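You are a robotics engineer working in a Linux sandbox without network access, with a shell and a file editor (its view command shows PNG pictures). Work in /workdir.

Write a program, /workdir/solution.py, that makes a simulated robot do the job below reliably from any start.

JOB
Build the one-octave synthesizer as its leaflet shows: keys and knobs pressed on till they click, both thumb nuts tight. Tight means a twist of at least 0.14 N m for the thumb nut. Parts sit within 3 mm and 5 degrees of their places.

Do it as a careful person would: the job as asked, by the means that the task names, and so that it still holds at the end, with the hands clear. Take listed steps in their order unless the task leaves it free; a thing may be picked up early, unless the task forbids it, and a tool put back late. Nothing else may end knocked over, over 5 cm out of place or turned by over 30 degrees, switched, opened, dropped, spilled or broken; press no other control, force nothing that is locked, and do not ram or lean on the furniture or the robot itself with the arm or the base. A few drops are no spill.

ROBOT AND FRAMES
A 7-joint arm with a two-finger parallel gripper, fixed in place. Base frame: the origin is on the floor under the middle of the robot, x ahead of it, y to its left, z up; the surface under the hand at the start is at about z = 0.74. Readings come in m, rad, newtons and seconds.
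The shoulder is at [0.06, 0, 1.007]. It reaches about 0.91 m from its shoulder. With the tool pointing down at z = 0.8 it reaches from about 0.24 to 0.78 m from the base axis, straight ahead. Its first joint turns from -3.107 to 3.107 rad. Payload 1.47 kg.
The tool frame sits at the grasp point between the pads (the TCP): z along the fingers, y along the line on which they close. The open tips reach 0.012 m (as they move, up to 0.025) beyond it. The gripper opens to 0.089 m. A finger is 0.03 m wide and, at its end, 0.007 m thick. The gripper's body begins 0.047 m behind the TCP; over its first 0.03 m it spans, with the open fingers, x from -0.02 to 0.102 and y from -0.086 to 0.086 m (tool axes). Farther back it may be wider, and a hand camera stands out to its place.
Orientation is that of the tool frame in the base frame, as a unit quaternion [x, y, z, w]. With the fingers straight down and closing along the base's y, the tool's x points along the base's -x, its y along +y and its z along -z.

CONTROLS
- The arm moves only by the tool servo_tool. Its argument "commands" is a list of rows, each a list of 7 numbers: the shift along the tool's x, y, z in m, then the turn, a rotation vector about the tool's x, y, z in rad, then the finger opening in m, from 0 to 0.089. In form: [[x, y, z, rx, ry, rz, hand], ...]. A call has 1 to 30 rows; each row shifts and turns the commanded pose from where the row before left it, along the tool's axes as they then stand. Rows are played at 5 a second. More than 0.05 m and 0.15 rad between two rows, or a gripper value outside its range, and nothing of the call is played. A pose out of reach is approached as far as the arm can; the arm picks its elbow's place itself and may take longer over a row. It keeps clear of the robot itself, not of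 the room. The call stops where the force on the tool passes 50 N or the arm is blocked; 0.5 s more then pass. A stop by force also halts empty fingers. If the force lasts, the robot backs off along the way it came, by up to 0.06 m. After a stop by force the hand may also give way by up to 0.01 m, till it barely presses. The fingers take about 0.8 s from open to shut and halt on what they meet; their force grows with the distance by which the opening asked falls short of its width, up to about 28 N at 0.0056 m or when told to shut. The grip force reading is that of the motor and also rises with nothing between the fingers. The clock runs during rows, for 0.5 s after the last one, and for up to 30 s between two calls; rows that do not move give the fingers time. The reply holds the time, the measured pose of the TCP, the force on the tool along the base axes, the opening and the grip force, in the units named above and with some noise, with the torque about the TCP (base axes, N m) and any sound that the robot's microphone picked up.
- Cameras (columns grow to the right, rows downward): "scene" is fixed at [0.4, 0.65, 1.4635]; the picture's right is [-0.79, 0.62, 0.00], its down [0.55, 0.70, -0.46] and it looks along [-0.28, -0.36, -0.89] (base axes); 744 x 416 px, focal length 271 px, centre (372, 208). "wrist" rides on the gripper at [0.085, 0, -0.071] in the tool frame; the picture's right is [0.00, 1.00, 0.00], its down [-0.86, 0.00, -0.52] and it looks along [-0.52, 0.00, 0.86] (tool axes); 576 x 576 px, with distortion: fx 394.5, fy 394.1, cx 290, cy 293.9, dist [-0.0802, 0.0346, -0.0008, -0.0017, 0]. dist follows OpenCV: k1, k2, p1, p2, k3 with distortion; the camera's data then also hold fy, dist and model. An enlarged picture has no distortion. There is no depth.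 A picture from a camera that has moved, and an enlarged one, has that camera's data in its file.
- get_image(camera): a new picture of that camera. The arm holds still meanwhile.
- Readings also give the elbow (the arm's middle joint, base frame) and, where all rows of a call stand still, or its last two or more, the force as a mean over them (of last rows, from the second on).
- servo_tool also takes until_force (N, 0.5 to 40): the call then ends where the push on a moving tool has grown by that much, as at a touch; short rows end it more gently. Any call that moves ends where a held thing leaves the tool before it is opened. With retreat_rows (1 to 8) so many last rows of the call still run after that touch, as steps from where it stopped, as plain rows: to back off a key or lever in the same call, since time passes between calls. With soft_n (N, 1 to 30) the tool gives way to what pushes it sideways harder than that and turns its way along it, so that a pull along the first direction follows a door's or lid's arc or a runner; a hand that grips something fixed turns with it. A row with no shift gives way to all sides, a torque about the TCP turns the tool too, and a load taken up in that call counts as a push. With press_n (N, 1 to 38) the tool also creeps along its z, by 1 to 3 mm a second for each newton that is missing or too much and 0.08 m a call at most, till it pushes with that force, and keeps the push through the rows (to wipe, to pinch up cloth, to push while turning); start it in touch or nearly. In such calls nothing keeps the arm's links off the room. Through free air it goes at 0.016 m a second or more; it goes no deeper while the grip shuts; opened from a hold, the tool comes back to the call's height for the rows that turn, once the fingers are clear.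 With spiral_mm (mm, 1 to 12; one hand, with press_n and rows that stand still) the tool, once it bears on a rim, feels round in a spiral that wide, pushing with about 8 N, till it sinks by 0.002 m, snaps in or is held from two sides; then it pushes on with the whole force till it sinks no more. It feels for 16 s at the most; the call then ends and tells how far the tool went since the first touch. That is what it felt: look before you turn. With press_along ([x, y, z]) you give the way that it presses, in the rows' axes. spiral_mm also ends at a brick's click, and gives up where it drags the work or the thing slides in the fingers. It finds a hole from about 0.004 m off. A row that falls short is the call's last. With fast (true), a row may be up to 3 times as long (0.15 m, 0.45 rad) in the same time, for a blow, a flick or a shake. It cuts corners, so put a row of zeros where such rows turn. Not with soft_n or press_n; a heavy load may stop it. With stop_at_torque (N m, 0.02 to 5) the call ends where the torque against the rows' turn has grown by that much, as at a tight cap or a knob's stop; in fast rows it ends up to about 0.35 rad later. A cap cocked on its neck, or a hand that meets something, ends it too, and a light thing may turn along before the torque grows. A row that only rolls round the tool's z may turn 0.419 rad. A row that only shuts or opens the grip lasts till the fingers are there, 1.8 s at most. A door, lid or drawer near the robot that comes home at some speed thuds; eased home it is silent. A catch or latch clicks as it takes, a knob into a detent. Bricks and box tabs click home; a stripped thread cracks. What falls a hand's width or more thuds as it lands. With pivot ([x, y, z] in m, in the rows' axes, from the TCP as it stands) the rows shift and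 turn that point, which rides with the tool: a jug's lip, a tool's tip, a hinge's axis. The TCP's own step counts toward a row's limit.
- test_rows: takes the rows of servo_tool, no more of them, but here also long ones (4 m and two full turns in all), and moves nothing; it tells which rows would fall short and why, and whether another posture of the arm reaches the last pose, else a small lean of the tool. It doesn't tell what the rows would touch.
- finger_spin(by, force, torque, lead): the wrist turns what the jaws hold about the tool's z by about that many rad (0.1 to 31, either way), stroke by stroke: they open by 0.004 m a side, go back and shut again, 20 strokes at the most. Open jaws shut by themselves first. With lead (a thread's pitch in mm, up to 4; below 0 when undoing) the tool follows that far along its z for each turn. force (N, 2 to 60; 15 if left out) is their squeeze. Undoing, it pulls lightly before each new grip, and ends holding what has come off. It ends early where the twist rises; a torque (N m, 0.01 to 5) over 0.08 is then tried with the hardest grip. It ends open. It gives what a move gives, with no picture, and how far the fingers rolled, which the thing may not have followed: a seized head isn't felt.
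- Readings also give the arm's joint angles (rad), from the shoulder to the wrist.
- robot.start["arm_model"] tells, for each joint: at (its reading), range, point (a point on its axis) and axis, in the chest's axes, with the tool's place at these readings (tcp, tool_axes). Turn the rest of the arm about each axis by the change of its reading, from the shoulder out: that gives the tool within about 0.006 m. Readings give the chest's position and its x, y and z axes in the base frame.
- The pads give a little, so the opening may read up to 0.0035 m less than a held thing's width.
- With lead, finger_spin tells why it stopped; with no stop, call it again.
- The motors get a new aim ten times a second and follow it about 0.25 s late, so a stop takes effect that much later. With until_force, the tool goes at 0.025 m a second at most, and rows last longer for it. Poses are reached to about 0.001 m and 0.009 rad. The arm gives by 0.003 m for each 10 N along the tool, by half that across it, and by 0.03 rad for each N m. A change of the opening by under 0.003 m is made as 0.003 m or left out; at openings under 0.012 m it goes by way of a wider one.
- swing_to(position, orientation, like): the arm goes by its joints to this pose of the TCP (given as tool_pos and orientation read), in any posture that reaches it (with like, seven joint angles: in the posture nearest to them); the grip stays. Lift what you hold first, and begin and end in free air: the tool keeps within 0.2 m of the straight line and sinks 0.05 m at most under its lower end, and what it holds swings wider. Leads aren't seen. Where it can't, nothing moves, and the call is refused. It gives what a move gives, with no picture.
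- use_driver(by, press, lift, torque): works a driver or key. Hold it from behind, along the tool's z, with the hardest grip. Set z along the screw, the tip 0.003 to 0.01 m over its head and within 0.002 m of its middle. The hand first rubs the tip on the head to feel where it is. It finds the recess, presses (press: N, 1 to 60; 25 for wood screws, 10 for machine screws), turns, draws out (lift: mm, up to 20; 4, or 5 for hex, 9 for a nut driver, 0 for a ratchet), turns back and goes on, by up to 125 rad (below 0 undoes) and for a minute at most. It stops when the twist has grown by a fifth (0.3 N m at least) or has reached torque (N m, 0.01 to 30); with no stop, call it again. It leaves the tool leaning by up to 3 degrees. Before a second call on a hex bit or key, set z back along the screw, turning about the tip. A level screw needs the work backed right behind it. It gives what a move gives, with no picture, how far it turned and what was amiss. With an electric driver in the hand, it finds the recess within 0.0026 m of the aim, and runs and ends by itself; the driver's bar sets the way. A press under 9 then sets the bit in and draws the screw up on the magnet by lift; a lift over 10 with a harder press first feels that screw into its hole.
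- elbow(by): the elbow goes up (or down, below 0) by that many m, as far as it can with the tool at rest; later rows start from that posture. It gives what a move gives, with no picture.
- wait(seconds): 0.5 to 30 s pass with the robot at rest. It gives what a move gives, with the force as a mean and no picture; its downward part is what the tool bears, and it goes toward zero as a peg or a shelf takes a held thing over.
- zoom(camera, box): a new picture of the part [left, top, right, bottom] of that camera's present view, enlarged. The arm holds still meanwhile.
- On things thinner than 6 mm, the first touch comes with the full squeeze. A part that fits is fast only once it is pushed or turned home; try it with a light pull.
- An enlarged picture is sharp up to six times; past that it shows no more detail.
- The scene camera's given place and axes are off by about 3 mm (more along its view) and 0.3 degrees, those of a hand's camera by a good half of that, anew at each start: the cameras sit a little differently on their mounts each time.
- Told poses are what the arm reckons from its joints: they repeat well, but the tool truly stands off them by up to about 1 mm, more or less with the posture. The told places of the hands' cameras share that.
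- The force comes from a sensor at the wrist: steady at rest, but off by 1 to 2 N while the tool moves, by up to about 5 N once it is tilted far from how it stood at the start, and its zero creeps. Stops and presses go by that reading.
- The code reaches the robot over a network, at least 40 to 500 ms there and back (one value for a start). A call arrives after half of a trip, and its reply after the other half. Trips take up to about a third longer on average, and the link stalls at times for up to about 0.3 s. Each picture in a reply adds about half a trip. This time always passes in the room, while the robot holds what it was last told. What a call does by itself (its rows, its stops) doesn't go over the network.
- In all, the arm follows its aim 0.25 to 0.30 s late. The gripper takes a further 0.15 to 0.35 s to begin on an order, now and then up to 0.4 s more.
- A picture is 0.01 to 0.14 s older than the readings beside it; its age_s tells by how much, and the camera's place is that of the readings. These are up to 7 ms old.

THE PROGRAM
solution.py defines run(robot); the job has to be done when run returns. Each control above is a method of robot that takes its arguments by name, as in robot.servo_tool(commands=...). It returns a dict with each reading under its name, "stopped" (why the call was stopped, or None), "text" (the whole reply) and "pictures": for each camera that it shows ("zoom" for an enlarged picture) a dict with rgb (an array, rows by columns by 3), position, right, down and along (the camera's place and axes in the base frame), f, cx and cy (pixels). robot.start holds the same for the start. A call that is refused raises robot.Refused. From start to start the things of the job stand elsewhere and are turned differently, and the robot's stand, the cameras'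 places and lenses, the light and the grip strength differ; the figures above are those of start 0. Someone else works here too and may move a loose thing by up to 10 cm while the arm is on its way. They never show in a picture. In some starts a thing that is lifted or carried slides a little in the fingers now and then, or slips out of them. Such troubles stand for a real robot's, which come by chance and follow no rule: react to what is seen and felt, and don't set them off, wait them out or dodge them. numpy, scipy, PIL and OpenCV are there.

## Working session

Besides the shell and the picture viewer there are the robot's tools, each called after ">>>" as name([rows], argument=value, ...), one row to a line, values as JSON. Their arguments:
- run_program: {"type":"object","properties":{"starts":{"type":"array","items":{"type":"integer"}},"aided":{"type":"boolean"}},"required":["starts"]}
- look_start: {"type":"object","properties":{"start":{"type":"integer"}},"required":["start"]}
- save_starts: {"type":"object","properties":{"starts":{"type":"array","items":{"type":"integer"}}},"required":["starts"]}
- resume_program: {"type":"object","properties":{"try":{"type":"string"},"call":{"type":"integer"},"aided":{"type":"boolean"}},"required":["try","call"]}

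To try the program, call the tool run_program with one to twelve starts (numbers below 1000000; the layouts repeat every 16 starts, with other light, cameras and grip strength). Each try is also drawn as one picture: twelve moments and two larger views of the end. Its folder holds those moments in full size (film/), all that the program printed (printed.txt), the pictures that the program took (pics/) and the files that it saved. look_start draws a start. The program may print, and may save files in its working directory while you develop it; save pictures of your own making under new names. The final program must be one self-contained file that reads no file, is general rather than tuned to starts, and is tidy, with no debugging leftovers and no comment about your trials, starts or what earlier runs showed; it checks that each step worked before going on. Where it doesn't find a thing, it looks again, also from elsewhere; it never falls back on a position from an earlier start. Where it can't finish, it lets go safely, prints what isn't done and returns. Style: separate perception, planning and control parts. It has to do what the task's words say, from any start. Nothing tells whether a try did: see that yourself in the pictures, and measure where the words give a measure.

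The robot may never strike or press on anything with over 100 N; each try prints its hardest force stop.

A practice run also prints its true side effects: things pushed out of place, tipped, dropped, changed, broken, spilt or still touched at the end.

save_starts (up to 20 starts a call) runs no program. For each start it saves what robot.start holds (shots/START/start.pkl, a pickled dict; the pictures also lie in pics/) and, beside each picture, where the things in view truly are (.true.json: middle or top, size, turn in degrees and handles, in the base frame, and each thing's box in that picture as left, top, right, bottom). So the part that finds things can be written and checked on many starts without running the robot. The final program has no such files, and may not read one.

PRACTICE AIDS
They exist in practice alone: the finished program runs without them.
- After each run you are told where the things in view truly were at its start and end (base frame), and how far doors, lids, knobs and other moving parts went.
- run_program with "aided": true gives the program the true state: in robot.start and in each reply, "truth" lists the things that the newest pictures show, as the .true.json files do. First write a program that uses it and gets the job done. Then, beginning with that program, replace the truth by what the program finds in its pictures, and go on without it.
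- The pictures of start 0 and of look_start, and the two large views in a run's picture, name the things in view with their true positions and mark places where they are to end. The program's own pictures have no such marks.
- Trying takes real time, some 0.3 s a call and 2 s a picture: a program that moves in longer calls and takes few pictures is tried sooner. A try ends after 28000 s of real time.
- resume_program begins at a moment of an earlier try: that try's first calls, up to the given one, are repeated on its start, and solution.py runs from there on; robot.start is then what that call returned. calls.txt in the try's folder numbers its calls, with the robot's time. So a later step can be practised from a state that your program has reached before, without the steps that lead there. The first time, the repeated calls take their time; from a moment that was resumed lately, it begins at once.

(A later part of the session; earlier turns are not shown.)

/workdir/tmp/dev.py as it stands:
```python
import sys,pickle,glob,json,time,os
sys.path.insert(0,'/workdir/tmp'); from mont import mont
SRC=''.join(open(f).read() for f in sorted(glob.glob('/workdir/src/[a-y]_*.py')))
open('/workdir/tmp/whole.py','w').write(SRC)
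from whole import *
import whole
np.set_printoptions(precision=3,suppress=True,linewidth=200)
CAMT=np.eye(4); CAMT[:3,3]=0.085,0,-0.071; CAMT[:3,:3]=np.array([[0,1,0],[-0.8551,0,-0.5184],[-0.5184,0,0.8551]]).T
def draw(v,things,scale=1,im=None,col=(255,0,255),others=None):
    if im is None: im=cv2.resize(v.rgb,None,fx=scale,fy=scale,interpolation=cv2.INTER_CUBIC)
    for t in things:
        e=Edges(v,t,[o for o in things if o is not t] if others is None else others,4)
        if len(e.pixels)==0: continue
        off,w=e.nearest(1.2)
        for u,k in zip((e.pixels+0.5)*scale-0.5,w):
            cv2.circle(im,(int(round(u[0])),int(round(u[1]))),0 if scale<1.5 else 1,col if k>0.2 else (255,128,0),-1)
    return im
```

```bash
cd /workdir; cat src/d_find.py
```

```text
class Table:
    """A map of the table top within the arm's reach, made from pictures from above."""

    CELL = 0.005
    SIZE = 440

    def __init__(self, views):
        points = self.points(np.indices((self.SIZE, self.SIZE)).transpose(2, 1, 0))
        seen, bare = np.zeros((2, self.SIZE, self.SIZE), int)
        for view in views:
            pixels = np.float32(view.project(points))
            light = np.log(view.smooth.mean(2) + 10)
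            even = cv2.morphologyEx(light, cv2.MORPH_GRADIENT, np.ones((5, 5))) < 0.2
            seen += cv2.remap(np.uint8(view.clear), pixels, None, cv2.INTER_NEAREST)
            bare += cv2.remap(np.uint8(view.clear & view.bare & even), pixels, None, cv2.INTER_NEAREST)
        labels, _ = ndimage.label(shrink(2 * bare > seen, 2))
        near = np.bincount(labels[np.linalg.norm(points[..., :2], axis=2) < 0.75])
        surface = grow(np.isin(labels, 1 + np.nonzero(near[1:] > 0.05 * near[1:].max(initial=0))[0]), 3)
        self.outline = bounding_rectangle(cv2.findNonZero(np.uint8(surface)))
        self.top = cv2.fillConvexPoly(np.zeros(seen.shape, np.uint8), self.outline, 1) > 0
        self.bare = self.top & grow(bare > 0, 1)
        self.covered = self.top & (seen > 0) & ~self.bare
        self.room = ndimage.distance_transform_edt(self.top) * self.CELL

    def points(self, cells):
        flat = (np.asarray(cells) - self.SIZE / 2) * self.CELL
        return np.concatenate([flat, np.full_like(flat[..., :1], TABLE_Z)], -1)

    def cells(self, points):
        return np.clip(np.int32(np.round(np.asarray(points)[..., :2] / self.CELL + self.SIZE / 2)), 0, self.SIZE - 1)

    def margin(self, points):
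        """How far the points are inside the table's edge."""
        return self.room[tuple(self.cells(points).T[::-1])]

    def mask(self, view):
        """The pixels of a view that look at the table."""
        corners = self.points(self.outline)
        rim = np.linspace(corners, np.roll(corners, -1, 0), 20, axis=1).reshape(-1, 3)
        return cv2.fillPoly(np.zeros(view.rgb.shape[:2], np.uint8), [np.int32(view.project(rim))], 1) > 0

    def find_leaflet(self, case):
        """The leaflet stands where its footprint is covered and has bare table before it and beside it."""
        covered = cv2.fillConvexPoly(np.uint8(self.covered), cv2.convexHull(self.cells(case.corners)), 0)
        x, y = np.meshgrid(*[np.arange(-55, 56) * self.CELL] * 2)
        best, best_score = None, 0.015 / self.CELL ** 2
        for yaw in heading(case.pose[:3, 0]) + np.arange(-60, 60, 1.5) * DEG:
            across, behind = np.abs(x * np.cos(yaw) + y * np.sin(yaw)), y * np.cos(yaw) - x * np.sin(yaw)
            footprint = (across < 0.21) & (behind > 0) & (behind < 0.1)
            border = (across < 0.23) & (behind > -0.02) & (behind < 0.1) & ~footprint
            score = (cv2.filter2D(np.float32(covered), -1, np.float32(footprint) - border)
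                     - 2 * cv2.filter2D(np.float32(self.bare), -1, np.float32(footprint) - 0.25 * border))
            _, top, _, cell = cv2.minMaxLoc(score)
            if top > best_score:
                best, best_score = Thing("leaflet", LEAFLET, shift(*self.points(cell)) @ turn(z=yaw)), top
        return best


# Colours as View.tint measures them.
TINTS = {"grey": (-0.27, 0.08), "thumb nut": (0.05, 0.7), "red knob": (-1.0, 1.0), "yellow knob": (0.45, 1.25),
         "green knob": (0.8, -0.12), "blue knob": (-0.35, -0.75)}
DISCS = [Shape([cylinder(0, 0, radius, -0.1, 0)]) for radius in (3.5, 8)]


def largest_region(mask):
    labels, count = ndimage.label(mask)
    return labels == 1 + np.bincount(labels.ravel(), minlength=2)[1:].argmax() if count else mask


def bounding_rectangle(cells):
    """The corners of the rectangle round the cells that runs along most of their outline."""
    hull = cv2.convexHull(cells)[:, 0]
    rim = np.linspace(hull, np.roll(hull, -1, 0), 20, axis=1).reshape(-1, 2)
    lengths = np.linalg.norm(np.roll(rim, -1, 0) - rim, axis=1)

    def along(angle):
        local = rim @ turn(z=angle)[:2, :2]
        return lengths @ np.exp(-np.minimum(local - local.min(0), local.max(0) - local).min(1))

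    axes = turn(z=max(np.arange(0, 90, 0.25) * DEG, key=along))[:2, :2]
    (x0, y0), (x1, y1) = (hull @ axes).min(0), (hull @ axes).max(0)
    return np.int32(np.round(rectangle(x0, x1, y0, y1) @ axes.T))


def match_silhouette(view, evidence, pixel, span, thing):
    """Slides the thing's silhouette over the half-size evidence round a pixel; gives the best gain and pose."""
    anchor = view.project(thing.centre)
    outlines = [(view.project(transform(thing.pose, solid.corners)) - anchor) / 2 for solid in thing.shape.solids[:5]]
    radius = int(np.abs(np.vstack(outlines)).max()) + 1
    template = np.zeros((2 * radius + 1,) * 2, np.uint8)
    for outline in outlines:
        cv2.fillConvexPoly(template, cv2.convexHull(np.int32((outline + radius) * 16)), 1, shift=4)
    window = cv2.getRectSubPix(evidence, (2 * (radius + span) + 1,) * 2, tuple(map(float, pixel // 2 + 1)))
    _, gain, _, place = cv2.minMaxLoc(cv2.matchTemplate(window, np.float32(template), cv2.TM_CCORR))
    centre = view.locate(2 * (pixel // 2 + place - span) + 0.5, thing.centre[2])[0]
    return 4 * gain, thing.at(shift(*centre - thing.centre) @ thing.pose)


def guesses(view, evidence, blob, models):
    """The models, in the poses in which their silhouettes cover most of a blob; the best first."""
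    pixels = np.argwhere(blob)[:, ::-1]
    pixel = np.int32(pixels.mean(0))
    span = int(np.abs(pixels - pixel).max() / 2) + 2
    x, y, _ = view.locate(pixel, TABLE_Z + 0.01)[0]
    half = np.pad(cv2.resize(np.float32(evidence), None, fx=0.5, fy=0.5, interpolation=cv2.INTER_AREA), 1)
    found = []
    for model in models:
        if view.silhouette([lying(model, x, y)]).sum() < 3 * len(pixels):
            yaws = [0] if model.kind in ROUND and model.upright else np.arange(0, 360, 7.5) * DEG
            tried = [match_silhouette(view, half, pixel, span, lying(model, x, y, yaw)) for yaw in yaws]
            gains = np.array([gain for gain, _ in tried])
            found += [tried[i] for i in np.nonzero(gains >= ndimage.maximum_filter1d(gains, 7, mode="wrap"))[0]]
    found.sort(key=lambda item: -item[0])
    return [thing for gain, thing in found[:12] if gain > 0.7 * found[0][0] and colour_fits(view, thing)]


def has_hole(view, thing):
    """Tells whether the middle of the thing's top is darker than the rest of it."""
    top = thing.pose @ shift(z=thing.shape.high[2])
    core, face = (view.smooth[view.silhouette([Thing("disc", disc, top)]), 0] for disc in DISCS)
    return len(core) > 3 and np.percentile(core, 10) < 0.8 * np.median(face)


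def colour_fits(view, thing):
    """Tells whether the picture has the thing's colour where the thing should be."""
    inside = shrink(view.silhouette([thing]), 1) & view.clear
    around = grow(inside, 20) & ~grow(inside, 6) & view.bare
    if inside.sum() < 10 or around.sum() < 10:
        return False
    tint = np.median(view.tint[inside], axis=0)
    brightness = np.log(np.percentile(view.smooth[inside].max(1), 70) / np.median(view.smooth[around].max(1)))
    nearest = min(TINTS, key=lambda name: np.linalg.norm(tint - TINTS[name]))
    if nearest in ("thumb nut", "yellow knob") and thing.upright:
        if has_hole(view, thing) or tint[1] < 0.6:
            nearest = "thumb nut"
        elif brightness > 0.3:
            nearest = "yellow knob"
    if thing.kind in ROUND:
        return nearest == thing.kind
    return nearest == "grey" and {"black key": brightness < 0.45, "case": True}.get(thing.kind, brightness > 0)


def find_things(view, table, known, models):
    """The things like these models that lie on the table in a view from above, apart from the known ones."""
    usable = view.clear & shrink(table.mask(view), 2) & ~grow(view.silhouette(known), 2)
    left, empty = usable & ~view.bare, usable & shrink(view.bare, 1)
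    smallest = 0.4 * np.pi * (0.0094 * view.focal[0] / (view.eye[2] - TABLE_Z)) ** 2
    found = []
    while (blob := largest_region(grow(shrink(left, 1), 1))).sum() > smallest:
        best, best_merit = None, 0
        for guess in guesses(view, 1.0 * (grow(blob, 2) & left) - empty, blob, models):
            result = fit_on_table(view, guess, 0.006, 6 * DEG)
            inside = view.silhouette([result.thing])
            cover = (inside & left).sum() - (inside & empty).sum()
            if cover > 0.45 * (inside & usable).sum() and cover * (1 + result.support) > best_merit:
                best, best_merit = result, cover * (1 + result.support)
        inside = view.silhouette([best.thing]) if best else blob
        whole = best and view.shows(best.thing.corners).all() and (inside & usable).sum() > 0.75 * inside.sum()
        if whole and best.support > 0.45:
            found.append(Fit(best.thing, best.support * (inside & usable).sum() / inside.sum()))
        left &= ~(grow(inside, 3) if (inside & blob).any() else blob)
    return found


def is_gone(view, thing):
    """Tells whether the view shows bare table where the thing should be."""
    inside = shrink(view.silhouette([thing]), 2) & view.clear
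    return inside.sum() > 20 and view.bare[inside].mean() > 0.6


def label_darkness(view, key, y):
    """How much print there is on a white key's top, about `y` from its middle; None if that isn't in view."""
    across, along = np.meshgrid(np.arange(-8, 8.1, 0.25), np.arange(-4.5, 4.6, 0.25))
    points = transform(key.pose, np.stack([across, y + along, np.full_like(along, 18)], -1) * MM)
    pixels = np.float32(view.project(points))
    if not view.shows(points).all() or not cv2.remap(np.uint8(view.clear), pixels, None, cv2.INTER_NEAREST).all():
        return None
    patch = cv2.GaussianBlur(cv2.remap(view.smooth, pixels, None, cv2.INTER_LINEAR).mean(2), (0, 0), 2)
    return float(np.percentile(cv2.morphologyEx(patch, cv2.MORPH_BLACKHAT, np.ones((21, 21))), 95))


def calibrate(views, case):
    """Finds how the camera sits on its mount, and the case's pose, from pictures of the case from several sides."""
    matches = []
    for view in views:
        result = fit(view, case, shift(*case.centre), [0.012, 0.012, 0.005, 0.01, 0.01, 0.03])
        if result.support > 0.5:
            edges = Edges(view, result.thing, (), 6)
            offset, weight = edges.nearest(1.2)
            scale = np.sqrt(weight / weight.sum()) * np.linalg.norm(view.eye - case.centre) / view.focal[0] / MM
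            matches.append((view, edges, edges.pixels + offset[:, None] * edges.across, scale))
    if len(matches) < 3:
        return None

    def placed(values):
        return case.pose @ nudge([*values[6:9], 0, 0, values[9]])

    def misfit(values):
        errors = [values / [0.003, 0.003, 0.003, 0.004, 0.004, 0.004, 1, 1, 0.0007, 1] * 0.1]
        for view, edges, targets, scale in matches:
            view.pose = view.told @ nudge(values[:6])
            errors.append(scale * ((view.project(transform(placed(values), edges.own)) - targets) * edges.across).sum(1))
        return np.concatenate(errors)

    values = least_squares(misfit, np.zeros(10), x_scale=MM).x
    return nudge(values[:6]), case.at(placed(values))


class World:
    """What is known to be on the table."""

    def __init__(self, table, case):
        self.table, self.case = table, case
        self.leaflet = table.find_leaflet(case)
        self.loose = []

    @property
    def fixtures(self):
        return [self.case, self.leaflet] if self.leaflet else [self.case]

    def obstacles(self, without=None):
        return self.fixtures + [thing for thing in self.loose if thing is not without]

    def update(self, views, kinds):
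        """Takes in the loose parts that the views show, and forgets those that they show to be gone."""
        models = [model for kind in kinds for model in rests(kind)]
        seen = [result for view in views for result in find_things(view, self.table, self.fixtures, models)]
        seen.sort(key=lambda result: -result.support)
        earlier = [thing for thing in self.loose if not any(is_gone(view, thing) for view in views)]
        self.loose = []
        for thing in [result.thing for result in seen] + earlier:
            core = (thing.points + thing.centre) / 2
            if all(other.distance(core) > 0 for other in self.loose):
                self.loose.append(thing)
```

```bash
cd /workdir; cat src/e_plan.py
```

```text
# ======================================================================================================
# Planning
# ======================================================================================================

STAND = Thing("stand", Shape([cylinder(0, 0, 120, 600, 1100)], spacing=25), np.eye(4))
FINGER_HALF_WIDTH = 0.015


class Kinematics:
    """The arm's joints, with the elbow kept straight above the line from the shoulder to the wrist."""

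    FREE = [0, 1, 3, 4, 5, 6]

    def __init__(self, start):
        model = start["arm_model"]
        chest = shift(*start["chest position"])
        chest[:3, :3] = np.array(start["chest axes"]).T
        self.zero, self.range = np.array(model["at"]), np.array(model["range"])
        self.pivots, self.axes = transform(chest, model["point"]), unit(np.array(model["axis"]) @ chest[:3, :3].T)
        self.tool = shift(*model["tcp"])
        self.tool[:3, :3] = np.array(model["tool_axes"]).T
        self.tool = chest @ self.tool
        self.shoulder = self.pivots[0]

    def forward(self, joints):
        """The tool's pose, and a point on each joint's axis with that axis."""
        motion, pivots, axes = np.eye(4), [], []
        for pivot, axis, angle in zip(self.pivots, self.axes, joints - self.zero):
            pivots.append(transform(motion, pivot))
            axes.append(motion[:3, :3] @ axis)
            step = turn(*axis * angle)
            step[:3, 3] = pivot - step[:3, :3] @ pivot
            motion = motion @ step
        return motion @ self.tool, np.array(pivots), np.array(axes)

    def bearing(self, point):
        return heading(point[:2] - self.shoulder[:2])

    def polar(self, radius, bearing, height=0.0):
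        return np.r_[self.shoulder[:2] + radius * np.array([np.cos(bearing), np.sin(bearing)]), TABLE_Z + height]

    def radius(self, point):
        return np.linalg.norm(point[:2] - self.shoulder[:2])

    def solve(self, pose):
        """Joint angles for a pose of the tool, well inside their ranges; None if there are none."""
        wrist = transform(pose, (0, 0, -0.247))
        if np.linalg.norm(wrist - self.shoulder) > 0.725:
            return None
        bearing = self.bearing(wrist)
        for twist in (0.0, 1.3, -1.3):
            joints = np.array([bearing, 0.3, 0, 1.5, twist, 1.2, wrap(bearing - heading(pose[:3, 1]) - np.pi / 2)])
            for _ in range(25):
                tool, pivots, axes = self.forward(joints)
                error = difference(tool, pose).reshape(2, 3) @ tool[:3, :3].T * [[1], [0.3]]
                if np.linalg.norm(error) < 2e-4:
                    joints = wrap(joints - self.range.mean(1)) + self.range.mean(1)
                    inside = (joints > self.range[:, 0] + 0.12) & (joints < self.range[:, 1] - 0.12)
                    if inside.all() and joints[3] > 0.55 and abs(joints[4]) < 2 and abs(joints[5]) > 0.2:
                        return joints
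                    break
                rates = np.c_[np.cross(axes, tool[:3, 3] - pivots), 0.3 * axes][self.FREE]
                step = rates @ np.linalg.solve(rates.T @ rates + 1e-4 * np.eye(6), error.ravel())
                joints[self.FREE] += step / max(1, 2 * np.abs(step).max())
        return None


def clearance(movers, obstacles, far=0.03):
    """The least room, up to `far`, between any of the movers and any of the obstacles."""
    room = far
    for mover in movers:
        points = mover.points
        for obstacle in obstacles:
            if obstacle.distance(points, 2 * far) < 2 * far:
                room = min(room, obstacle.distance(points, far), mover.distance(obstacle.points, far))
    return room


def lowest(things):
    """The height of the things' lowest point above the table."""
    return min(thing.corners[:, 2].min() for thing in things) - TABLE_Z


def carried(tool, opening, held):
    """The hand at a pose, with what it holds; the pose of `held` is in the tool's frame."""
    return [hand(tool, opening)] + ([held.at(tool @ held.pose)] if held else [])


@dataclass
class Grasp:
    tool: np.ndarray  # the tool's pose in the part's frame
    width: float
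    cost: float
    up: np.ndarray = None  # the part's axis that is to point up when it is set down; None to fit it at once
    roll: float = 0.0
    opening: float = 0.0

    def pose(self, thing):
        """The tool's pose at the part. A roll lets the arm reach farther; the fingers undo it as they close."""
        tool = thing.pose @ self.tool
        if not self.roll:
            return tool
        tips = transform(tool, (0, 0, tip_length(self.width)))
        lift = abs(np.sin(self.roll)) * (self.opening / 2 + 0.007)
        return shift(*tips + lift * UP) @ turn(*self.roll * np.cross(UP, tool[:3, 1])) @ shift(*-tips) @ tool


def pinch(thing, tips, **details):
    """The grasp whose finger tips are at this pose, centred on what lies between the pads."""
    x, y, z = transform(inverse(tips), thing.points).T
    between = y[(np.abs(x) < FINGER_HALF_WIDTH) & (z < 0)]
    if len(between) == 0 or np.ptp(between) > 0.078:
        return []
    width = np.ptp(between)
    tool = tips @ shift(0, between.min() + width / 2, -tip_length(width))
    return [Grasp(inverse(thing.pose) @ tool, width, **details)]


def level_directions(thing):
    """The headings along which the hand can lie with its pads flat on the thing."""
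    if thing.kind in ROUND and abs(thing.pose[2, 2]) > 0.9:
        return np.arange(12) * 30 * DEG
    flattest = thing.pose[:3, np.argmin(np.abs(thing.pose[2, :3]) - [0, 0.1, 0])]
    return heading(flattest) + np.arange(4) * 90 * DEG


def fitting_grasps(thing):
    """The grasps with which an upright part can go straight on to the case."""
    fitting = FITTINGS[thing.kind]
    place = thing.pose @ shift(*np.array(fitting.pinch) * MM)
    return [grasp for yaw in fitting.yaws for grasp in pinch(thing, place @ hand_down(yaw * DEG), cost=0)]


def righting_grasps(thing):
    """The grasps with which a quarter turn about the pads' line stands a part upright."""
    up, top = UP, thing.pose[:3, 2]
    level = unit(top * (1, 1, 0))
    grasps = []
    for side, pitch in ((1, -25), (1, -30), (-1, 60), (-1, 55)):
        hold = hand_down(heading(side * level), pitch * DEG)
        height = 0.002 + FINGER_HALF_WIDTH * abs(hold[2, 0])
        depth = (thing.corners @ level).min() - 0.001 + FINGER_HALF_WIDTH * abs(hold[:3, 0] @ level)
        tips = thing.centre + level * (depth - thing.centre @ level)
        grasps += pinch(thing, shift(*tips[:2], TABLE_Z + height) @ hold, cost=1 + (side < 0) * 0.3, up=up)
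    return grasps


def moving_grasps(thing):
    """The grasps with which a part can be carried to another spot on the table, lying as it does."""
    grasps = []
    for yaw in level_directions(thing):
        along = turn(z=yaw)[:3, 0]
        spare = max(0.0, np.ptp(thing.corners @ along) / 2 - FINGER_HALF_WIDTH)
        for offset, pitch in product({0.0, min(spare, 0.06), -min(spare, 0.06)}, (0, 15, -15, 30, 40, 50)):
            hold = hand_down(yaw, pitch * DEG)
            tips = thing.centre + offset * along
            height = 0.002 + FINGER_HALF_WIDTH * abs(hold[2, 0])
            cost = 2 + abs(pitch) / 50 + 5 * abs(offset)
            for grasp in pinch(thing, shift(*tips[:2], TABLE_Z + height) @ hold, cost=cost, up=thing.pose[2, :3]):
                rolls = (0, 10, -10, 18, -18) if thing.kind in WHITE_ORDER and grasp.width < 0.03 else (0,)
                grasps += [replace(grasp, roll=roll * DEG, cost=cost + abs(roll) / 8) for roll in rolls]
    return grasps


class Planner:
    """Chooses grasps, spots on the table and ways through the air."""

    def __init__(self, kinematics, camera):
        self.kinematics, self.camera = kinematics, camera
        self.failed = []  # poses of the tool that the arm turned out not to reach

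    def posture(self, tool, obstacles):
        """Joint angles for a pose, if there are any that keep the forearm off the obstacles."""
        if any(np.less(gap(tool, pose), (0.06, 0.2)).all() for pose in self.failed):
            return None
        joints = self.kinematics.solve(tool)
        return joints if joints is not None and self._arm_is_free(joints, obstacles) else None

    def _arm_is_free(self, joints, obstacles):
        pivots = self.kinematics.forward(joints)[1]
        forearm = np.linspace(pivots[3], pivots[5], 6)
        return forearm[:, 2].min() > TABLE_Z + 0.09 and all(thing.distance(forearm) > 0.07 for thing in obstacles)

    def _awkwardness(self, tool):
        """How far the wrist has to turn for a pose, 0 to 1."""
        return abs(wrap(self.kinematics.bearing(tool[:3, 3]) - heading(tool[:3, 1]) - np.pi / 2)) / np.pi

    def _first_feasible(self, thing, grasps, obstacles, room):
        for grasp in sorted(grasps, key=lambda g: g.cost + self._awkwardness(thing.pose @ g.tool)):
            for slack in (0.016, 0.009):
                grasp = replace(grasp, opening=min(grasp.width + slack, 0.089))
                tool = grasp.pose(thing)
                movers = [hand(tool, grasp.opening)]
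                if lowest(movers) > 0.0005 and clearance(movers, obstacles + [STAND], 0.01) > room:
                    if all(self.posture(shift(z=z) @ tool, obstacles) is not None for z in (0, 0.06)):
                        return grasp
                    break
        return None

    def useful_grasp(self, thing, obstacles, room=0.003):
        """A grasp for fitting an upright part, or for righting one that isn't."""
        grasps = fitting_grasps(thing) if thing.upright else righting_grasps(thing)
        return self._first_feasible(thing, grasps, obstacles, room)

    def moving_grasp(self, thing, obstacles):
        grasps = moving_grasps(thing)
        return (self._first_feasible(thing, grasps, obstacles, 0.003)
                or self._first_feasible(thing, grasps, obstacles, 0.001))

    def next_pick(self, world, kind):
        """The part to take next, and how, in order to get one of this kind fitted."""
        parts = [thing for thing in world.loose if thing.kind == kind]
        parts.sort(key=lambda thing: (not thing.upright, np.linalg.norm(thing.centre - world.case.centre)))
        for choose in (self.useful_grasp, self.moving_grasp):
            for thing in parts:
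                if grasp := choose(thing, world.obstacles(without=thing)):
                    return thing, grasp
        for thing in parts:
            neighbours = [other for other in world.loose if other is not thing]
            for other in sorted(neighbours, key=lambda other: other.distance(thing.points))[:2]:
                if other.distance(thing.points) < 0.04 and (grasp := self.moving_grasp(other, world.obstacles(other))):
                    return other, grasp
        return None, None

    def set_down(self, world, held, up, tool_now):
        """A pose of the tool that lays the held part, with its axis `up` upward, where it is easy to take again."""
        obstacles, reach = world.obstacles(), self.kinematics
        rest = held.at(np.eye(4))
        rest.pose[:3, :3] = Rotation.align_vectors([UP], [up])[0].as_matrix()
        size = np.linalg.norm(held.shape.high - held.shape.low) / 2
        spots = [reach.polar(radius, bearing, 0.01) for radius in np.arange(0.32, 0.65, 0.03)
                 for bearing in np.arange(-2.2, 2.2, 0.03 / radius)]
        spots = [spot for spot in spots if world.table.margin(spot) > size + 0.03]

        def cost(spot):
            room = min(thing.distance([spot]) for thing in obstacles)
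            detour = np.linalg.norm(spot - tool_now[:3, 3]) + 0.5 * np.linalg.norm(spot - world.case.centre)
            return detour + 8 * max(0.0, min(size, 0.06) + 0.025 - room)

        opening = min(np.ptp(held.corners[:, 1]) + 0.012, 0.089)
        for spot in sorted(spots, key=cost)[:120:2]:
            options = []
            for yaw in np.arange(0, 360, 20) * DEG:
                goal = lying(rest, *spot[:2], yaw)
                tool = self._gentlest(goal.pose @ inverse(held.pose), held, opening)
                options.append((self._awkwardness(tool) + 0.2 * gap(tool, tool_now)[1], goal, tool))
            for _, goal, tool in sorted(options, key=lambda option: option[0]):
                if (clearance([goal], obstacles) > 0.012 and clearance([hand(tool, opening)], obstacles) > 0.006
                        and self.posture(tool, obstacles) is not None and self.useful_grasp(goal, obstacles, 0.006)):
                    return goal, tool
        return None, None

    @staticmethod
    def _gentlest(tool, held, opening):
        """Eases a steep pitch by as much as the part rights by itself, and lets it just clear the table."""
        pitch = np.arctan2(tool[2, 0], -tool[2, 2])
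        ease = np.clip(np.clip(pitch, -27 * DEG, 57 * DEG) - pitch, -8 * DEG, 8 * DEG)
        tool = tool @ shift(*held.centre) @ turn(y=ease) @ shift(*-held.centre)
        return shift(z=0.0007 - lowest(carried(tool, opening, held) + [hand(tool, opening - 0.012)])) @ tool

    def viewpoint(self, point, distance, yaw, pitch, obstacles):
        """A pose from which the camera has the point a little above the picture's middle; None if it is blocked."""
        tool = hand_down(yaw, pitch)
        camera = tool @ self.camera
        tool = shift(*point - transform(camera, (0, -0.2 * distance, distance))) @ tool
        free = clearance([hand(tool, 0.089)], obstacles + [STAND], 0.04) > 0.03
        return tool if free and self.posture(tool, obstacles) is not None else None

    def overhead(self, point, distance, obstacles, swivel=0.0):
        """A viewpoint as nearly straight above a point as the arm and the obstacles allow."""
        level = np.arcsin(-self.camera[0, 2])
        for lean, farther, aside in product((0, 0.15, 0.3, -0.2, 0.45), (1, 1.25), (swivel, 0, 0.6, -0.6)):
            yaw = self.kinematics.bearing(point) + aside
            if (tool := self.viewpoint(point, distance * farther, yaw, level + lean, obstacles)) is not None:
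                return tool
        return None

    def route(self, joints, start, goal, opening, held, obstacles):
        """Poses with joint angles between which the arm can swing: above the start, on the way, above the goal."""
        def raised(tool, height):
            return shift(z=max(0.0, height - lowest(carried(tool, opening, held)))) @ tool

        def drawn_in(tool):
            inward = max(0.0, self.kinematics.radius(tool[:3, 3]) - 0.5)
            return shift(*-inward * turn(z=self.kinematics.bearing(tool[:3, 3]))[:3, 0]) @ tool

        for height, detour in product((0.045, 0.07, 0.1, 0.15, 0.22, 0.34), (False, True)):
            first, last = raised(start, height), raised(goal, height)
            poses = [drawn_in(first), drawn_in(last), last] if detour else [last]
            postures = [self.kinematics.solve(pose) for pose in poses]
            if any(posture is None for posture in postures):
                continue
            lifted = self.kinematics.solve(first)
            begin = lifted if lifted is not None and np.abs(lifted - joints).max() < 1 else joints
            if all(self._swing_is_free(a, b, opening, held, obstacles) for a, b in zip([begin] + postures, postures)):
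                return first, list(zip(poses, postures))
        return None, None

    def _swing_is_free(self, start, end, opening, held, obstacles):
        for joints in np.linspace(start, end, 3 + int(np.abs((end - start) * (16, 16, 8, 12, 6, 6, 4)).max())):
            movers = carried(self.kinematics.forward(joints)[0], opening, held)
            if lowest(movers) < 0.03 or clearance(movers, obstacles, 0.02) < 0.015:
                return False
            if not self._arm_is_free(joints, obstacles[:2]):
                return False
        return True
```

```bash
cd /workdir; cat src/g_job.py src/z_dev.py; cat build.py; ls tmp runs
```

```text
# ======================================================================================================
# The job
# ======================================================================================================

NUT_TORQUE = 0.2
THREAD_PITCH = 0.8
SAFE_HOVER = 78  # mm; a part's underside this high clears everything on the case


class Job:
    def __init__(self, robot):
        self.arm = Arm(robot)
        self.kinematics = Kinematics(robot.start)
        self.planner = Planner(self.kinematics, self.arm.camera)
        self.world = None
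        self.done = 0

    # Getting about

    def obstacles(self):
        return self.world.obstacles() if self.world else []

    def travel(self, goal):
        """Goes up, across and down to a pose in free air."""
        arm = self.arm
        first, stops = self.planner.route(arm.joints, arm.aim, goal, arm.width, arm.held, self.obstacles())
        if stops is None:
            self.planner.failed.append(goal)
            raise Setback("no free way there")
        if gap(arm.aim, first)[0] > 0.002:
            arm.move(first)
        for pose, joints in stops:
            way = [(self.kinematics.forward(between)[0], between) for between in np.linspace(arm.joints, joints, 6)[1:-1]]
            if not arm.swing(pose, joints):
                for via, posture in way + [(pose, joints)]:
                    if not arm.swing(via, posture):
                        arm.move(via)
        if gap(arm.aim, goal)[0] > 0.002:
            arm.move(goal)
        if np.greater(gap(arm.pose, goal), (0.005, 0.05)).any():
            self.planner.failed.append(goal)
            raise Setback("the arm didn't get there")

    # Looking

    def find_case(self):
        """Looks over the table from high up, for its edges, the case and the leaflet."""
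        self.arm.rise(0.1)
        views = []
        for radius, lean in ((0.46, 0.15), (0.36, 0.0)):
            for bearing in np.arange(105, -75, -35) * DEG:
                tool = hand_down(bearing, np.arcsin(-self.arm.camera[0, 2]) + lean)
                self.travel(shift(*self.kinematics.polar(radius, bearing, 0.56) - (tool @ self.arm.camera)[:3, 3]) @ tool)
                views.append(self.arm.look())
            table = Table(views)
            found = [result for view in views for result in find_things(view, table, [], rests("case"))]
            best = max(found, key=lambda result: result.support, default=None)
            if best and best.support > 0.6:
                self.world = World(table, best.thing)
                return
        raise Setback("the case isn't to be seen")

    def calibrate_camera(self):
        case, views = self.world.case, []
        for yaw, pitch, distance in ((0, 0.5, 0.36), (90, 0.1, 0.22), (90, 0.6, 0.24), (0, 0, 0.2), (-90, 0.1, 0.22),
                                     (-140, 0.45, 0.26)):
            yaw = heading(case.pose[:3, 1]) + yaw * DEG
            tool = self.planner.viewpoint(case.centre, distance, yaw, pitch, self.obstacles())
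            if tool is not None:
                self.travel(tool)
                views.append(self.arm.look())
        result = calibrate(views, case)
        if result is None:
            raise Setback("the case isn't where it was")
        self.arm.mount, self.world.case = result

    def look_down(self, points, distance, swivel=0.0):
        """Pictures from above the points."""
        self.arm.grip(0.089)
        views = []
        for point in points:
            tool = self.planner.overhead(np.r_[point[:2], TABLE_Z], distance, self.obstacles(), swivel)
            if tool is not None:
                self.travel(tool)
                views.append(self.arm.look())
        return views

    def take_stock(self, views):
        """Updates the case's place and the loose parts from pictures from above."""
        world = self.world
        if any(is_gone(view, world.case) for view in views):
            model = world.case.at(np.eye(4))
            found = [result for view in views for result in find_things(view, world.table, world.fixtures[1:], [model])]
            world.case = max(found, key=lambda result: result.support, default=Fit(world.case, 0)).thing
        world.update(views, sorted({step.kind for step in STEPS[self.done:]}))

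    def survey(self, distance=0.42, swivel=0.0):
        """Looks at all of the table that the arm can reach."""
        points = []
        for radius, direction in ((0.36, 1), (0.68, -1)):
            ring = [self.kinematics.polar(radius, bearing) for bearing in np.arange(-2.2, 2.2, 0.02)]
            ring = [point for point in ring if self.world.table.margin(point) > 0.04][::direction]
            count = int(np.ceil(len(ring) * 0.02 * radius / 0.22)) + 1
            points += [ring[i] for i in np.linspace(0, len(ring) - 1, count).astype(int) if ring]
        self.take_stock(self.look_down(points, distance, swivel))

    # Handling

    def inspect(self, thing, grasp):
        """Finds a part exactly, from just short of the grasp."""
        self.travel(shift(z=0.022) @ grasp.pose(thing) @ shift(z=-0.028))
        view = self.arm.look()
        result = fit_on_table(view, thing, 0.007, 7 * DEG, self.world.obstacles(without=thing))
        if result.support < 0.45 or is_gone(view, result.thing) or not colour_fits(view, result.thing):
            self.world.loose.remove(thing)
            raise Setback(f"the {thing.kind} isn't where it was seen", thing.centre)
        thing.pose = result.thing.pose
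        return view

    def points_right_way(self, key, view):
        """The end key is a plain bar; only its label tells which end goes to the back."""
        back, front = label_darkness(view, key, 50), label_darkness(view, key, -50)
        return back is None or back > max(2.5, 1.5 * (front or 0))

    def pick(self, thing, grasp):
        """Takes a part off the table; False if the close look calls for another grasp."""
        arm = self.arm
        arm.grip(max(grasp.opening, 0.04))
        view = self.inspect(thing, grasp)
        if thing.kind == "END key" and grasp.up is None and not self.points_right_way(thing, view):
            thing.pose = thing.pose @ turn(z=np.pi)
            return False
        tool = grasp.pose(thing)
        arm.opening = grasp.opening
        arm.settle(shift(z=0.024) @ tool)
        if not arm.move(tool, step=0.005, guard=4) and gap(arm.pose, tool)[0] > 0.0025:
            arm.rise(0.04)
            raise Setback(f"the fingers met something beside the {thing.kind}", thing.centre)
        arm.grip(0.0)
        self.world.loose.remove(thing)
        if abs(arm.width - grasp.width) > 0.004:
            arm.grip(grasp.opening)
            arm.rise(0.04)
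            raise Setback(f"the fingers didn't close on the {thing.kind}", thing.centre)
        held = inverse(grasp.tool) if grasp.roll else inverse(arm.pose) @ thing.pose
        arm.held = thing.at(shift(y=-held[1, 3] + inverse(grasp.tool)[1, 3]) @ held)
        arm.rise(0.035)
        self.see_held(arm.look(), doubt=1)
        return True

    def see_held(self, view, doubt=0.1):
        """Measures how the part sits in the fingers; tells how well the picture confirms it."""
        held, tool = self.arm.held, view.hand.pose
        pads = tool @ shift(z=tip_length(self.arm.width) - 0.004)
        thing, others = held.at(tool @ held.pose), [self.world.case]
        result = fit(view, thing, pads, doubt * np.array([0.002, 0.0015, 0.0007, 0.01, 0.02, 0.02]), others)
        slid = fit(view, thing, pads, [0.008, 0.0005, 0.008, 0.01, 0.25, 0.01], others)
        if slid.support > result.support + 0.1:
            result = slid
        if result.support > 0.35:
            self.arm.held = held.at(inverse(tool) @ result.thing.pose)
        return result.support

    def put_down(self, up):
        """Lays the held part on a free spot of the table, with its axis `up` upward."""
        arm = self.arm
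        goal, tool = self.planner.set_down(self.world, arm.held, up, arm.aim)
        if goal is None:
            raise Setback("no free spot on the table")
        self.travel(shift(z=0.03) @ tool)
        if not arm.move(tool, step=0.005, guard=3) and gap(arm.pose, tool)[0] > 0.008:
            arm.rise(0.03)
            self.planner.failed.append(tool)
            raise Setback("something is in the way on the table", goal.centre)
        arm.release(0.012)
        back = shift(z=0.01) @ arm.aim @ shift(z=-0.02)
        arm.move(back, shift(z=0.035) @ back, step=0.015)
        self.world.loose.append(goal)

    def see_case(self, view, reach):
        """Measures where the case stands, past the hand and what it holds."""
        case = self.world.case
        held = carried(view.hand.pose, 0.0, self.arm.held)[1:]
        result = fit(view, case, case.pose, [reach, reach, 0.0015, 0, 0, 6 * reach], held)
        if result.support < 0.4:
            raise Setback("the case isn't where it was", case.centre)
        self.world.case = result.thing

    def over_place(self, step, height):
        """The pose of the tool that holds the part over its place, with its underside at this height (mm)."""
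        held, place = self.arm.held, step.pose(self.world.case, height)
        if step.kind not in ROUND:
            return place @ inverse(held.pose)
        for yaw in (90, 60, 120, 30, 150, 0, 180):
            tool = place @ hand_down(yaw * DEG) @ shift(*-held.pose[:3, 3])
            if clearance([hand(tool, self.arm.width)], self.world.fixtures[1:]) > 0.02:
                break
        return tool

    def lower_into_place(self, step):
        """Lines the held part up over its pins and lowers it on to them."""
        arm, fitting = self.arm, FITTINGS[step.kind]
        self.travel(self.over_place(step, SAFE_HOVER))
        view = arm.look()
        self.see_held(view)
        self.see_case(view, 0.007)
        for dx, dy in ((0, 0), (0, 0), (0, 1), (0, -1), (0.8, 0), (-0.8, 0)):
            arm.settle(self.over_place(step, fitting.hover))
            view = arm.look()
            self.see_held(view)
            self.see_case(view, 0.002)
            aside = shift(*self.world.case.pose[:3, :3] @ (dx * MM, dy * MM, 0))
            arm.settle(aside @ self.over_place(step, fitting.hover))
            for _ in range(3):
                drop = self.over_place(step, fitting.release)[2, 3] - arm.aim[2, 3]
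                if arm.move(shift(z=drop) @ arm.aim, step=0.0015, guard=5, soft=1.5):
                    break
            self.see_held(arm.look())
            part = inverse(self.world.case.pose) @ arm.pose @ arm.held.pose
            underside = transform(part, arm.held.shape.corners[arm.held.shape.corners[:, 2] < MM])[:, 2]
            print('    DEV at', step.kind, np.round((part[:3, 3] / MM - step.place) , 1), np.round(difference(np.eye(4), part)[3:] / DEG, 1), 'under', np.round(underside.max() / MM, 1))
            if underside.max() < fitting.engaged * MM:
                return
            arm.rise((fitting.hover + 2) * MM - underside.min())
        raise Setback(f"the {step.name} doesn't go on")

    def press_home(self, step, clicks):
        """Presses on a part with the shut fingers until it clicks."""
        arm, fitting = self.arm, FITTINGS[step.kind]
        top = transform(step.pose(self.world.case), (0, fitting.press_y * MM, SHAPES[step.kind].high[2]))
        touch = shift(*top) @ hand_down(heading(arm.aim[:3, 0])) @ shift(z=-tip_length(0.0))
        inward = -turn(z=self.kinematics.bearing(top))[:3, 0]
        arm.move(shift(z=0.012) @ touch)
        arm.grip(0.0)
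        if not arm.move(shift(z=0.004) @ touch, step=0.002, guard=4):
            arm.rise(0.02)
            raise Setback(f"the {step.name} stands too high", top)
        for force in fitting.forces:
            if arm.clicks == clicks:
                # The arm yields outward under a push, so it aims a little inward to keep the case from sliding.
                arm.move(shift(*0.03 * (0.12 * inward - UP)) @ touch, step=0.0015, guard=force)
                arm.move(shift(z=0.005) @ touch)
        arm.rise(0.03)
        if arm.clicks == clicks:
            raise Setback(f"the {step.name} doesn't click", top)

    def tighten(self, step):
        for _ in range(6):
            if self.arm.spin(NUT_TORQUE, THREAD_PITCH):
                self.arm.rise(0.04)
                return
        self.arm.rise(0.04)
        raise Setback(f"the {step.name} doesn't get tight")

    def fit_part(self, step):
        clicks = self.arm.clicks
        self.lower_into_place(step)
        if step.kind == "thumb nut":
            self.tighten(step)
        else:
            self.arm.release(0.006)
            self.arm.rise(0.02)
            if FITTINGS[step.kind].forces:
                self.press_home(step, clicks)

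    def recover(self, setback, attempt):
        """Frees the hand and looks again where the trouble was."""
        arm = self.arm
        if arm.held:
            self.put_down(UP)
        if setback.place is not None:
            self.take_stock(self.look_down([setback.place], 0.36, 0.5 * (attempt % 3 - 1)))

    def carry_out(self, step):
        """Gets a part ready, fits it, and starts over after a setback; tells whether it got done."""
        setback = None
        for attempt in range(14):
            try:
                if setback:
                    self.recover(setback, attempt)
                    setback = None
                thing, grasp = self.planner.next_pick(self.world, step.kind)
                if thing is None:
                    self.survey(0.36 + 0.05 * (attempt % 3), 0.4 * (attempt % 3 - 1))
                elif self.pick(thing, grasp):
                    if grasp.up is None:
                        self.fit_part(step)
                        return True
                    self.put_down(grasp.up)
            except Setback as trouble:
                print(f"{step.name}: {trouble}")
                setback = trouble
        return False

    def build(self):
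        self.find_case()
        self.calibrate_camera()
        self.survey()
        while self.done < len(STEPS) and self.carry_out(STEPS[self.done]):
            self.done += 1
            self.world.case = replace(self.world.case, shape=assembly(self.done))
        self.look_down([self.world.case.centre], 0.3)


def run(robot):
    job = Job(robot)
    try:
        job.build()
    except Setback as trouble:
        print(f"Gave up: {trouble}")
    left = [step.name for step in STEPS[job.done:]]
    print("Not done: " + ", ".join(left) if left else "The synthesizer is built.")


# ---------------------------------------------------------------- development only
import sys as _sys, pickle as _pickle, time as _time, traceback as _tb
_LOG = []
def _fmt(x):
    if isinstance(x, Thing): return f"<{x.kind} {np.round(x.centre*1000,1)} up{np.round(x.pose[2,:3],2)} y{heading(x.pose[:3,1])/DEG:.1f}>"
    if isinstance(x, Grasp): return f"<w{x.width*1000:.1f} o{x.opening*1000:.0f} c{x.cost:.2f} r{x.roll/DEG:.0f}>"
    if isinstance(x, Step): return x.name
    return ''
class _Rec:
    def __init__(s, robot):
        s._r = robot; s.start = robot.start; s.Refused = robot.Refused; s.n = 0
        _LOG.append(('start', {}, s._strip(robot.start)))
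    def _strip(s, r):
        r = dict(r); r.pop('text', None)
        if 'pictures' in r: r['pictures'] = {k: {a: b for a, b in p.items() if a != 'rgb'} for k, p in r['pictures'].items()}
        return r
    def __getattr__(s, name):
        def call(**k):
            try: r = getattr(s._r, name)(**k)
            except s._r.Refused as e:
                _LOG.append((name, k, str(e))); print('      REFUSED', name, str(e)[:200]); raise
            _LOG.append((name, k, s._strip(r))); s.n += 1
            if r.get('stopped') or r.get('heard'):
                print(f"      #{s.n} {name} t{r.get('t')} z{r['tool_pos'][2]*1000-740.2:.1f} F{r['ft_force']} w{r['width']}", (r.get('stopped') or '')[:45], r.get('heard') or '')
            return r
        return call
def _trace(cls, name):
    f = getattr(cls, name)
    def g(self, *a, **k):
        print(f"  {name} #{_REC.n}", *[_fmt(x) for x in a]); return f(self, *a, **k)
    setattr(cls, name, g)
for _n in ('find_case','calibrate_camera','survey','pick','put_down','lower_into_place','press_home','tighten','recover','take_stock'):
    _trace(Job, _n)
_DUMP = []
def _pt(t): return (t.kind, len(t.shape.solids), t.pose, [s.drawing for s in t.shape.solids] if t.kind == 'leaflet' else None)
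def _pv(v): return dict(n=v.n, mount=inverse(v.told) @ v.pose, hand=v.hand.pose, opening=v.opening)
_look = Arm.look
def _look2(self):
    v = _look(self); v.n = _REC.n; v.opening = max(self.width, 0); return v
Arm.look = _look2
_ts = Job.take_stock
def _ts2(self, views, *a):
    before = [_pt(t) for t in self.world.loose]
    r = _ts(self, views, *a); w = self.world
    if not any(d['who'] == 'table' for d in _DUMP): _DUMP.append(dict(who='table', n=0, table={k: v for k, v in w.table.__dict__.items()}))
    _DUMP.append(dict(n=_REC.n, who='stock', views=[_pv(v) for v in views], before=before, loose=[_pt(t) for t in w.loose], fixtures=[_pt(t) for t in w.fixtures], done=self.done))
    print('    stock', len(w.loose), 'of', 20 - self.done); return r
Job.take_stock = _ts2
_fit = fit
def fit(view, thing, frame, reach, others=()):
    r = _fit(view, thing, frame, reach, others)
    who = _sys._getframe(1).f_code.co_name
    if who == 'fit_on_table': who = _sys._getframe(2).f_code.co_name
    if who != 'find_things':
        d = difference(frame, r.thing.pose @ inverse(thing.pose) @ frame)
        print(f"    fit #{_REC.n} {who} {thing.kind} s{r.support:.2f} mm{np.round(d[:3]*1000,1)} deg{np.round(d[3:]/DEG,1)}")
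        _DUMP.append(dict(n=_REC.n, who=who, view=_pv(view), thing=_pt(thing), out=_pt(r.thing), support=r.support, frame=frame, reach=reach, others=[_pt(o) for o in others]))
    return r
_ld = label_darkness
def label_darkness(*a):
    r = _ld(*a); print('    label', a[2], r); return r
_KEEP = False
_run = run
def run(robot):
    global _REC
    _REC = _Rec(robot); real = _sys.stdout; t0 = _time.process_time()
    np.set_printoptions(suppress=True, linewidth=200)
    if not _KEEP: _sys.stdout = open('out.txt', 'w', buffering=1)
    try: _run(_REC)
    except Exception:
        if _KEEP: raise
        print(_tb.format_exc())
    finally:
        if not _KEEP:
            print('cpu', _time.process_time() - t0); _sys.stdout = real
            _pickle.dump(_LOG, open('log.pkl', 'wb')); _pickle.dump(_DUMP, open('dump.pkl', 'wb'))
            L = [l.strip()[:110] for l in open('out.txt') if not l.startswith(' ')]
            print(' | '.join(L[-6:])[-300:])
import glob,sys
files=sorted(glob.glob('/workdir/src/[a-y]_*.py'))+([] if 'final' in sys.argv else ['/workdir/src/z_dev.py'])+[a for a in sys.argv[1:] if a.endswith('.py')]
open('/workdir/solution.py','w').write(''.join(open(f).read() for f in files))
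runs:
002_start0
003_start0
004_start0
005_start0
006_start0
007_start0
008_start4
009_start0
010_start0
011_start0
012_start16
012_start17
012_start18
012_start19
012_start20
012_start21
012_start22
012_start23
013_start0
014_start0
015_start0
016_start0
017_start0
017_start1
017_start2
017_start4

tmp:
case.pkl
case2.pkl
colours.py
common.py
d.py
dev.py
e1.py
fit.py
fit2.out
fit2.py
fit3.py
fit4.py
fit5.py
fit6.py
fitcase.py
geo.py
hand.py
l.py
l1.png
l2.png
l3.png
m.png
m2.png
mont.py
p.py
replay.py
sc0.png
sc1.png
sc2.png
sc3.png
t1.py
t10.py
t11.py
t2.py
t3.py
t4.py
t5.py
t6.py
t7.py
t8.py
t9.py
tri.py
whole.py
```

```bash
cd /workdir; ls runs/010_start0 runs/011_start0 runs/017_start0; sed -n 85,135p runs/010_start0/solution.py; cat tmp/l.py tmp/p.py tmp/d.py tmp/replay.py
```

```text
runs/010_start0:
calls.txt
film
film.png
log.pkl
out.txt
pics
printed.txt
solution.py

runs/011_start0:
calls.txt
film
film.png
log.pkl
out.txt
pics
printed.txt
solution.py

runs/017_start0:
calls.txt
dump.pkl
film
film.png
log.pkl
out.txt
pics
printed.txt
solution.py
TIP=0.025
def run(robot):
    sys.stdout=open('out.txt','w')
    a=Arm(robot)
    def exact(p,R):
        a.go(p+0.004*Z,R@Rot.from_euler('z',0.04).as_matrix()); a.go(p,R)
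    def sink(p,n,d=0.001):
        for i in range(n): a.go(p-Z*d*(i+1))
    try:
        c=np.array([0.60694,0.06657,Z0]); R=down(D(-45.11)); tcp=c+Z*(0.004+0.022)
        a.swing(tcp+0.06*Z,R); a.grip(0.072); exact(tcp+0.04*Z,R); a.shot('pre')
        a.go(tcp,step=0.01,until_force=5); a.grip(0); a.go(tcp+0.08*Z); a.shot('held')
        R=down(D(-45)); t=case(0,21,60+4+22)
        a.go(t+0.02*Z,R); exact(t+0.01*Z,R); a.shot('hover')
        print('PANEL'); a.go(t+0.002*Z); sink(t+0.002*Z,7,0.003); a.grip(0.064); a.go(t+0.04*Z); a.shot('after')
        c=np.array([0.20502,0.29427,Z0]); R=down(D(45)); tcp=c+Z*(0.004+TIP)
        a.go(tcp+0.09*Z,R,0.04); exact(tcp+0.04*Z,R); a.shot('pre')
        a.go(tcp,step=0.01,until_force=5); a.grip(0); a.go(tcp+0.08*Z); a.shot('held')
        t=case(-106.5,27,59+4)+TIP*Z
        a.go(t+0.03*Z,R); exact(t+0.01*Z,R); a.shot('hover')
        print('NUT'); a.go(t+0.002*Z); a.go(t-0.014*Z,step=0.001,until_force=3); a.shot('on')
        for i in range(5):
            a.r=robot.finger_spin(by=31,force=15,torque=0.2,lead=0.8); a.rep('spin'); print(a.r['text']); a.shot('spun')
            if 'no stop' not in a.r['text'] and i>2: break
        a.p,a.R=pose(a.r); a.w=a.r['width']
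        a.go(a.p+0.05*Z); a.shot('after')
        c=np.array([0.40828,0.51607,Z0]); R=down(D(-45)); tcp=c+Z*(0.004+TIP)
        a.swing(tcp+0.09*Z,R); a.grip(0.04); exact(tcp+0.04*Z,R); a.shot('pre')
        a.go(tcp,step=0.01,until_force=5); a.grip(0); a.go(tcp+0.08*Z); a.shot('held')
        R=down(D(45)); t=case(-20,30,60+4)+TIP*Z
        a.go(t+0.03*Z,R); exact(t+0.01*Z,R); a.shot('hover')
        print('KNOB'); a.go(t+0.002*Z); sink(t+0.002*Z,11,0.002); a.grip(0.03); a.go(t+0.04*Z); a.shot('after')
        for o in a.log[-1]['r']['truth']:
            if o['centre'][2]>0.755: print(o)
    finally:
        a.save(); sys.stdout.flush()
"""l.py run a b: list calls"""
import sys
from replay import *
from scipy.spatial.transform import Rotation as R
L=calls(sys.argv[1])
for n in range(int(sys.argv[2]),min(len(L),int(sys.argv[3])+1)):
    nm,k,r=L[n]
    if 'tool_pos' in r:
        M=R.from_quat(r['orientation']).as_matrix()
        print(n,nm[:6],len(k.get('commands',[])),{a:b for a,b in k.items() if a in('until_force','soft_n')} or '',r['t'],np.round(np.array(r['tool_pos'])*1000-(0,0,740.2),1),'yaw%.1f pit%.1f rol%.1f'%(np.degrees(np.arctan2(M[1,1],M[0,1]))+90,np.degrees(np.arctan2(M[2,0],-M[2,2])),np.degrees(np.arcsin(M[2,1]))),r['ft_force'],r['width'],(r['stopped'] or '')[:int(sys.argv[4]) if len(sys.argv)>4 else 40],r.get('heard') or '',r['joint angles'] if len(sys.argv)>5 else '')
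    else: print(n,nm)
"""p.py run cols size n n n ... : montage of pictures"""
import sys,cv2,numpy as np
from replay import pic
run,cols,size=sys.argv[1],int(sys.argv[2]),int(sys.argv[3])
ims=[]
for n in sys.argv[4:]:
    im=pic(run,int(n))[...,::-1].copy(); im=cv2.resize(im,(size,size),interpolation=cv2.INTER_AREA if size<576 else cv2.INTER_CUBIC)
    cv2.putText(im,n,(4,16),0,0.5,(0,255,255),1); ims.append(im)
while len(ims)%cols: ims.append(ims[0]*0)
cv2.imwrite('/workdir/tmp/m.png',np.vstack([np.hstack(ims[i:i+cols]) for i in range(0,len(ims),cols)]))
"""helpers round dump.pkl"""
from dev import *
import replay as R
def dump(run): return pickle.load(open(f'/workdir/runs/{run}/dump.pkl','rb'))
_N={len(assembly(i).solids):i for i in range(21)}
def T(t):
    k,ns,pose,dr=t
    return Thing(k,assembly(_N.get(ns,0)) if k=='case' else LEAFLET if k=='leaflet' else SHAPES[k],pose)
@cache
def _calls(run): return R.calls(run)
def V(run,d):
    v=View(dict(_calls(run)[d['n']][2]['pictures']['wrist'],rgb=R.pic(run,d['n'])),d['mount']); v.hand=hand(d['hand'],d['opening']); v.n=d['n']; return v
def table(run):
    t=Table.__new__(Table); t.__dict__.update([d for d in dump(run) if d['who']=='table'][0]['table']); return t
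def crop(v,things,c=None,half=None,size=480,g=1.0,others=None):
    if half is None: half,c=288,(288,288)
    s=size/(2*half); im=cv2.resize(v.rgb,None,fx=s,fy=s,interpolation=cv2.INTER_CUBIC); im=np.uint8(255*(im/255.)**g)
    im=draw(v,things,s,im,others=others); c=np.clip(np.int32(c),half,576-half)
    x,y=int((c[0]-half)*s),int((c[1]-half)*s); return im[y:y+size,x:x+size]
if __name__=='__main__':
    # d.py size half run:n:who[:k] ...
    size,half=int(sys.argv[1]),int(sys.argv[2]); ims=[]; labs=[]
    for a in sys.argv[3:]:
        run,n,who,*k=a.split(':'); ds=[d for d in dump(run) if d['n']==int(n) and d['who']==who]; d=ds[int(k[0]) if k else 0]
        v=V(run,d['view']); t=T(d['out']); ims.append(crop(v,[t],v.project(t.centre),half,size,others=[T(o) for o in d['others']])); labs.append(f"{n} {who} {d['support']:.2f}")
    mont(ims,min(len(ims),max(1,1500//size)),'tmp/m.png',None,labs)
"""replay(run, upto): feeds the logged replies to the run's own solution (or current with cur=True) and collects FITS"""
import sys,pickle,types,io,contextlib,os,numpy as np,cv2,glob
class End(BaseException): pass
def load(run):
    return pickle.load(open(f'/workdir/runs/{run}/log.pkl','rb'))
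import functools
@functools.cache
def index(run):
    log=[e for e in load(run) if not isinstance(e[2],str)]
    ns=[n for n,e in enumerate(log) if 'wrist' in (e[2].get('pictures') or {})]
    fs=sorted(glob.glob(f'/workdir/runs/{run}/pics/*_wrist.png'),key=lambda f:int(os.path.basename(f).split('_')[0]))
    if len(ns)!=len(fs): print('pics',len(ns),len(fs))
    return dict(zip(ns,fs))
def calls(run): return [e for e in load(run) if not isinstance(e[2],str)]
def pic(run,n):
    ix=index(run); n=max(k for k in ix if k<=n)
    return cv2.imread(ix[n])[...,::-1].copy()
class Fake:
    class Refused(Exception): pass
    def __init__(s,run,upto):
        s.run=run; s.log=load(run); s.i=0; s.n=0; s.upto=upto
        s.start=s.fill(s.log[0][2])
    def fill(s,r):
        r=dict(r)
        if r.get('pictures'): r['pictures']={c:dict(p,rgb=pic(s.run,s.n)) if c=='wrist' else p for c,p in r['pictures'].items()}
        return r
    def __getattr__(s,name):
        def call(**k):
            s.i+=1
            if s.i>=len(s.log) or s.n>=s.upto: raise End()
            nm,kw,r=s.log[s.i]
            if nm!=name: print('DIVERGED',s.n,nm,name); raise End()
            if isinstance(r,str): raise s.Refused(r)
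            s.n+=1
            return s.fill(r)
        return call
def replay(run,upto=10**9,cur=False,quiet=True):
    src=open('/workdir/solution.py' if cur or not os.path.exists(f'/workdir/runs/{run}/solution.py') else f'/workdir/runs/{run}/solution.py').read()
    m=types.ModuleType('sol'); sys.modules['sol']=m; exec(compile(src,'sol.py','exec'),m.__dict__); m._KEEP=True
    with contextlib.redirect_stdout(io.StringIO() if quiet else sys.stdout):
        try: m.run(Fake(run,upto))
        except End: pass
    return m
```

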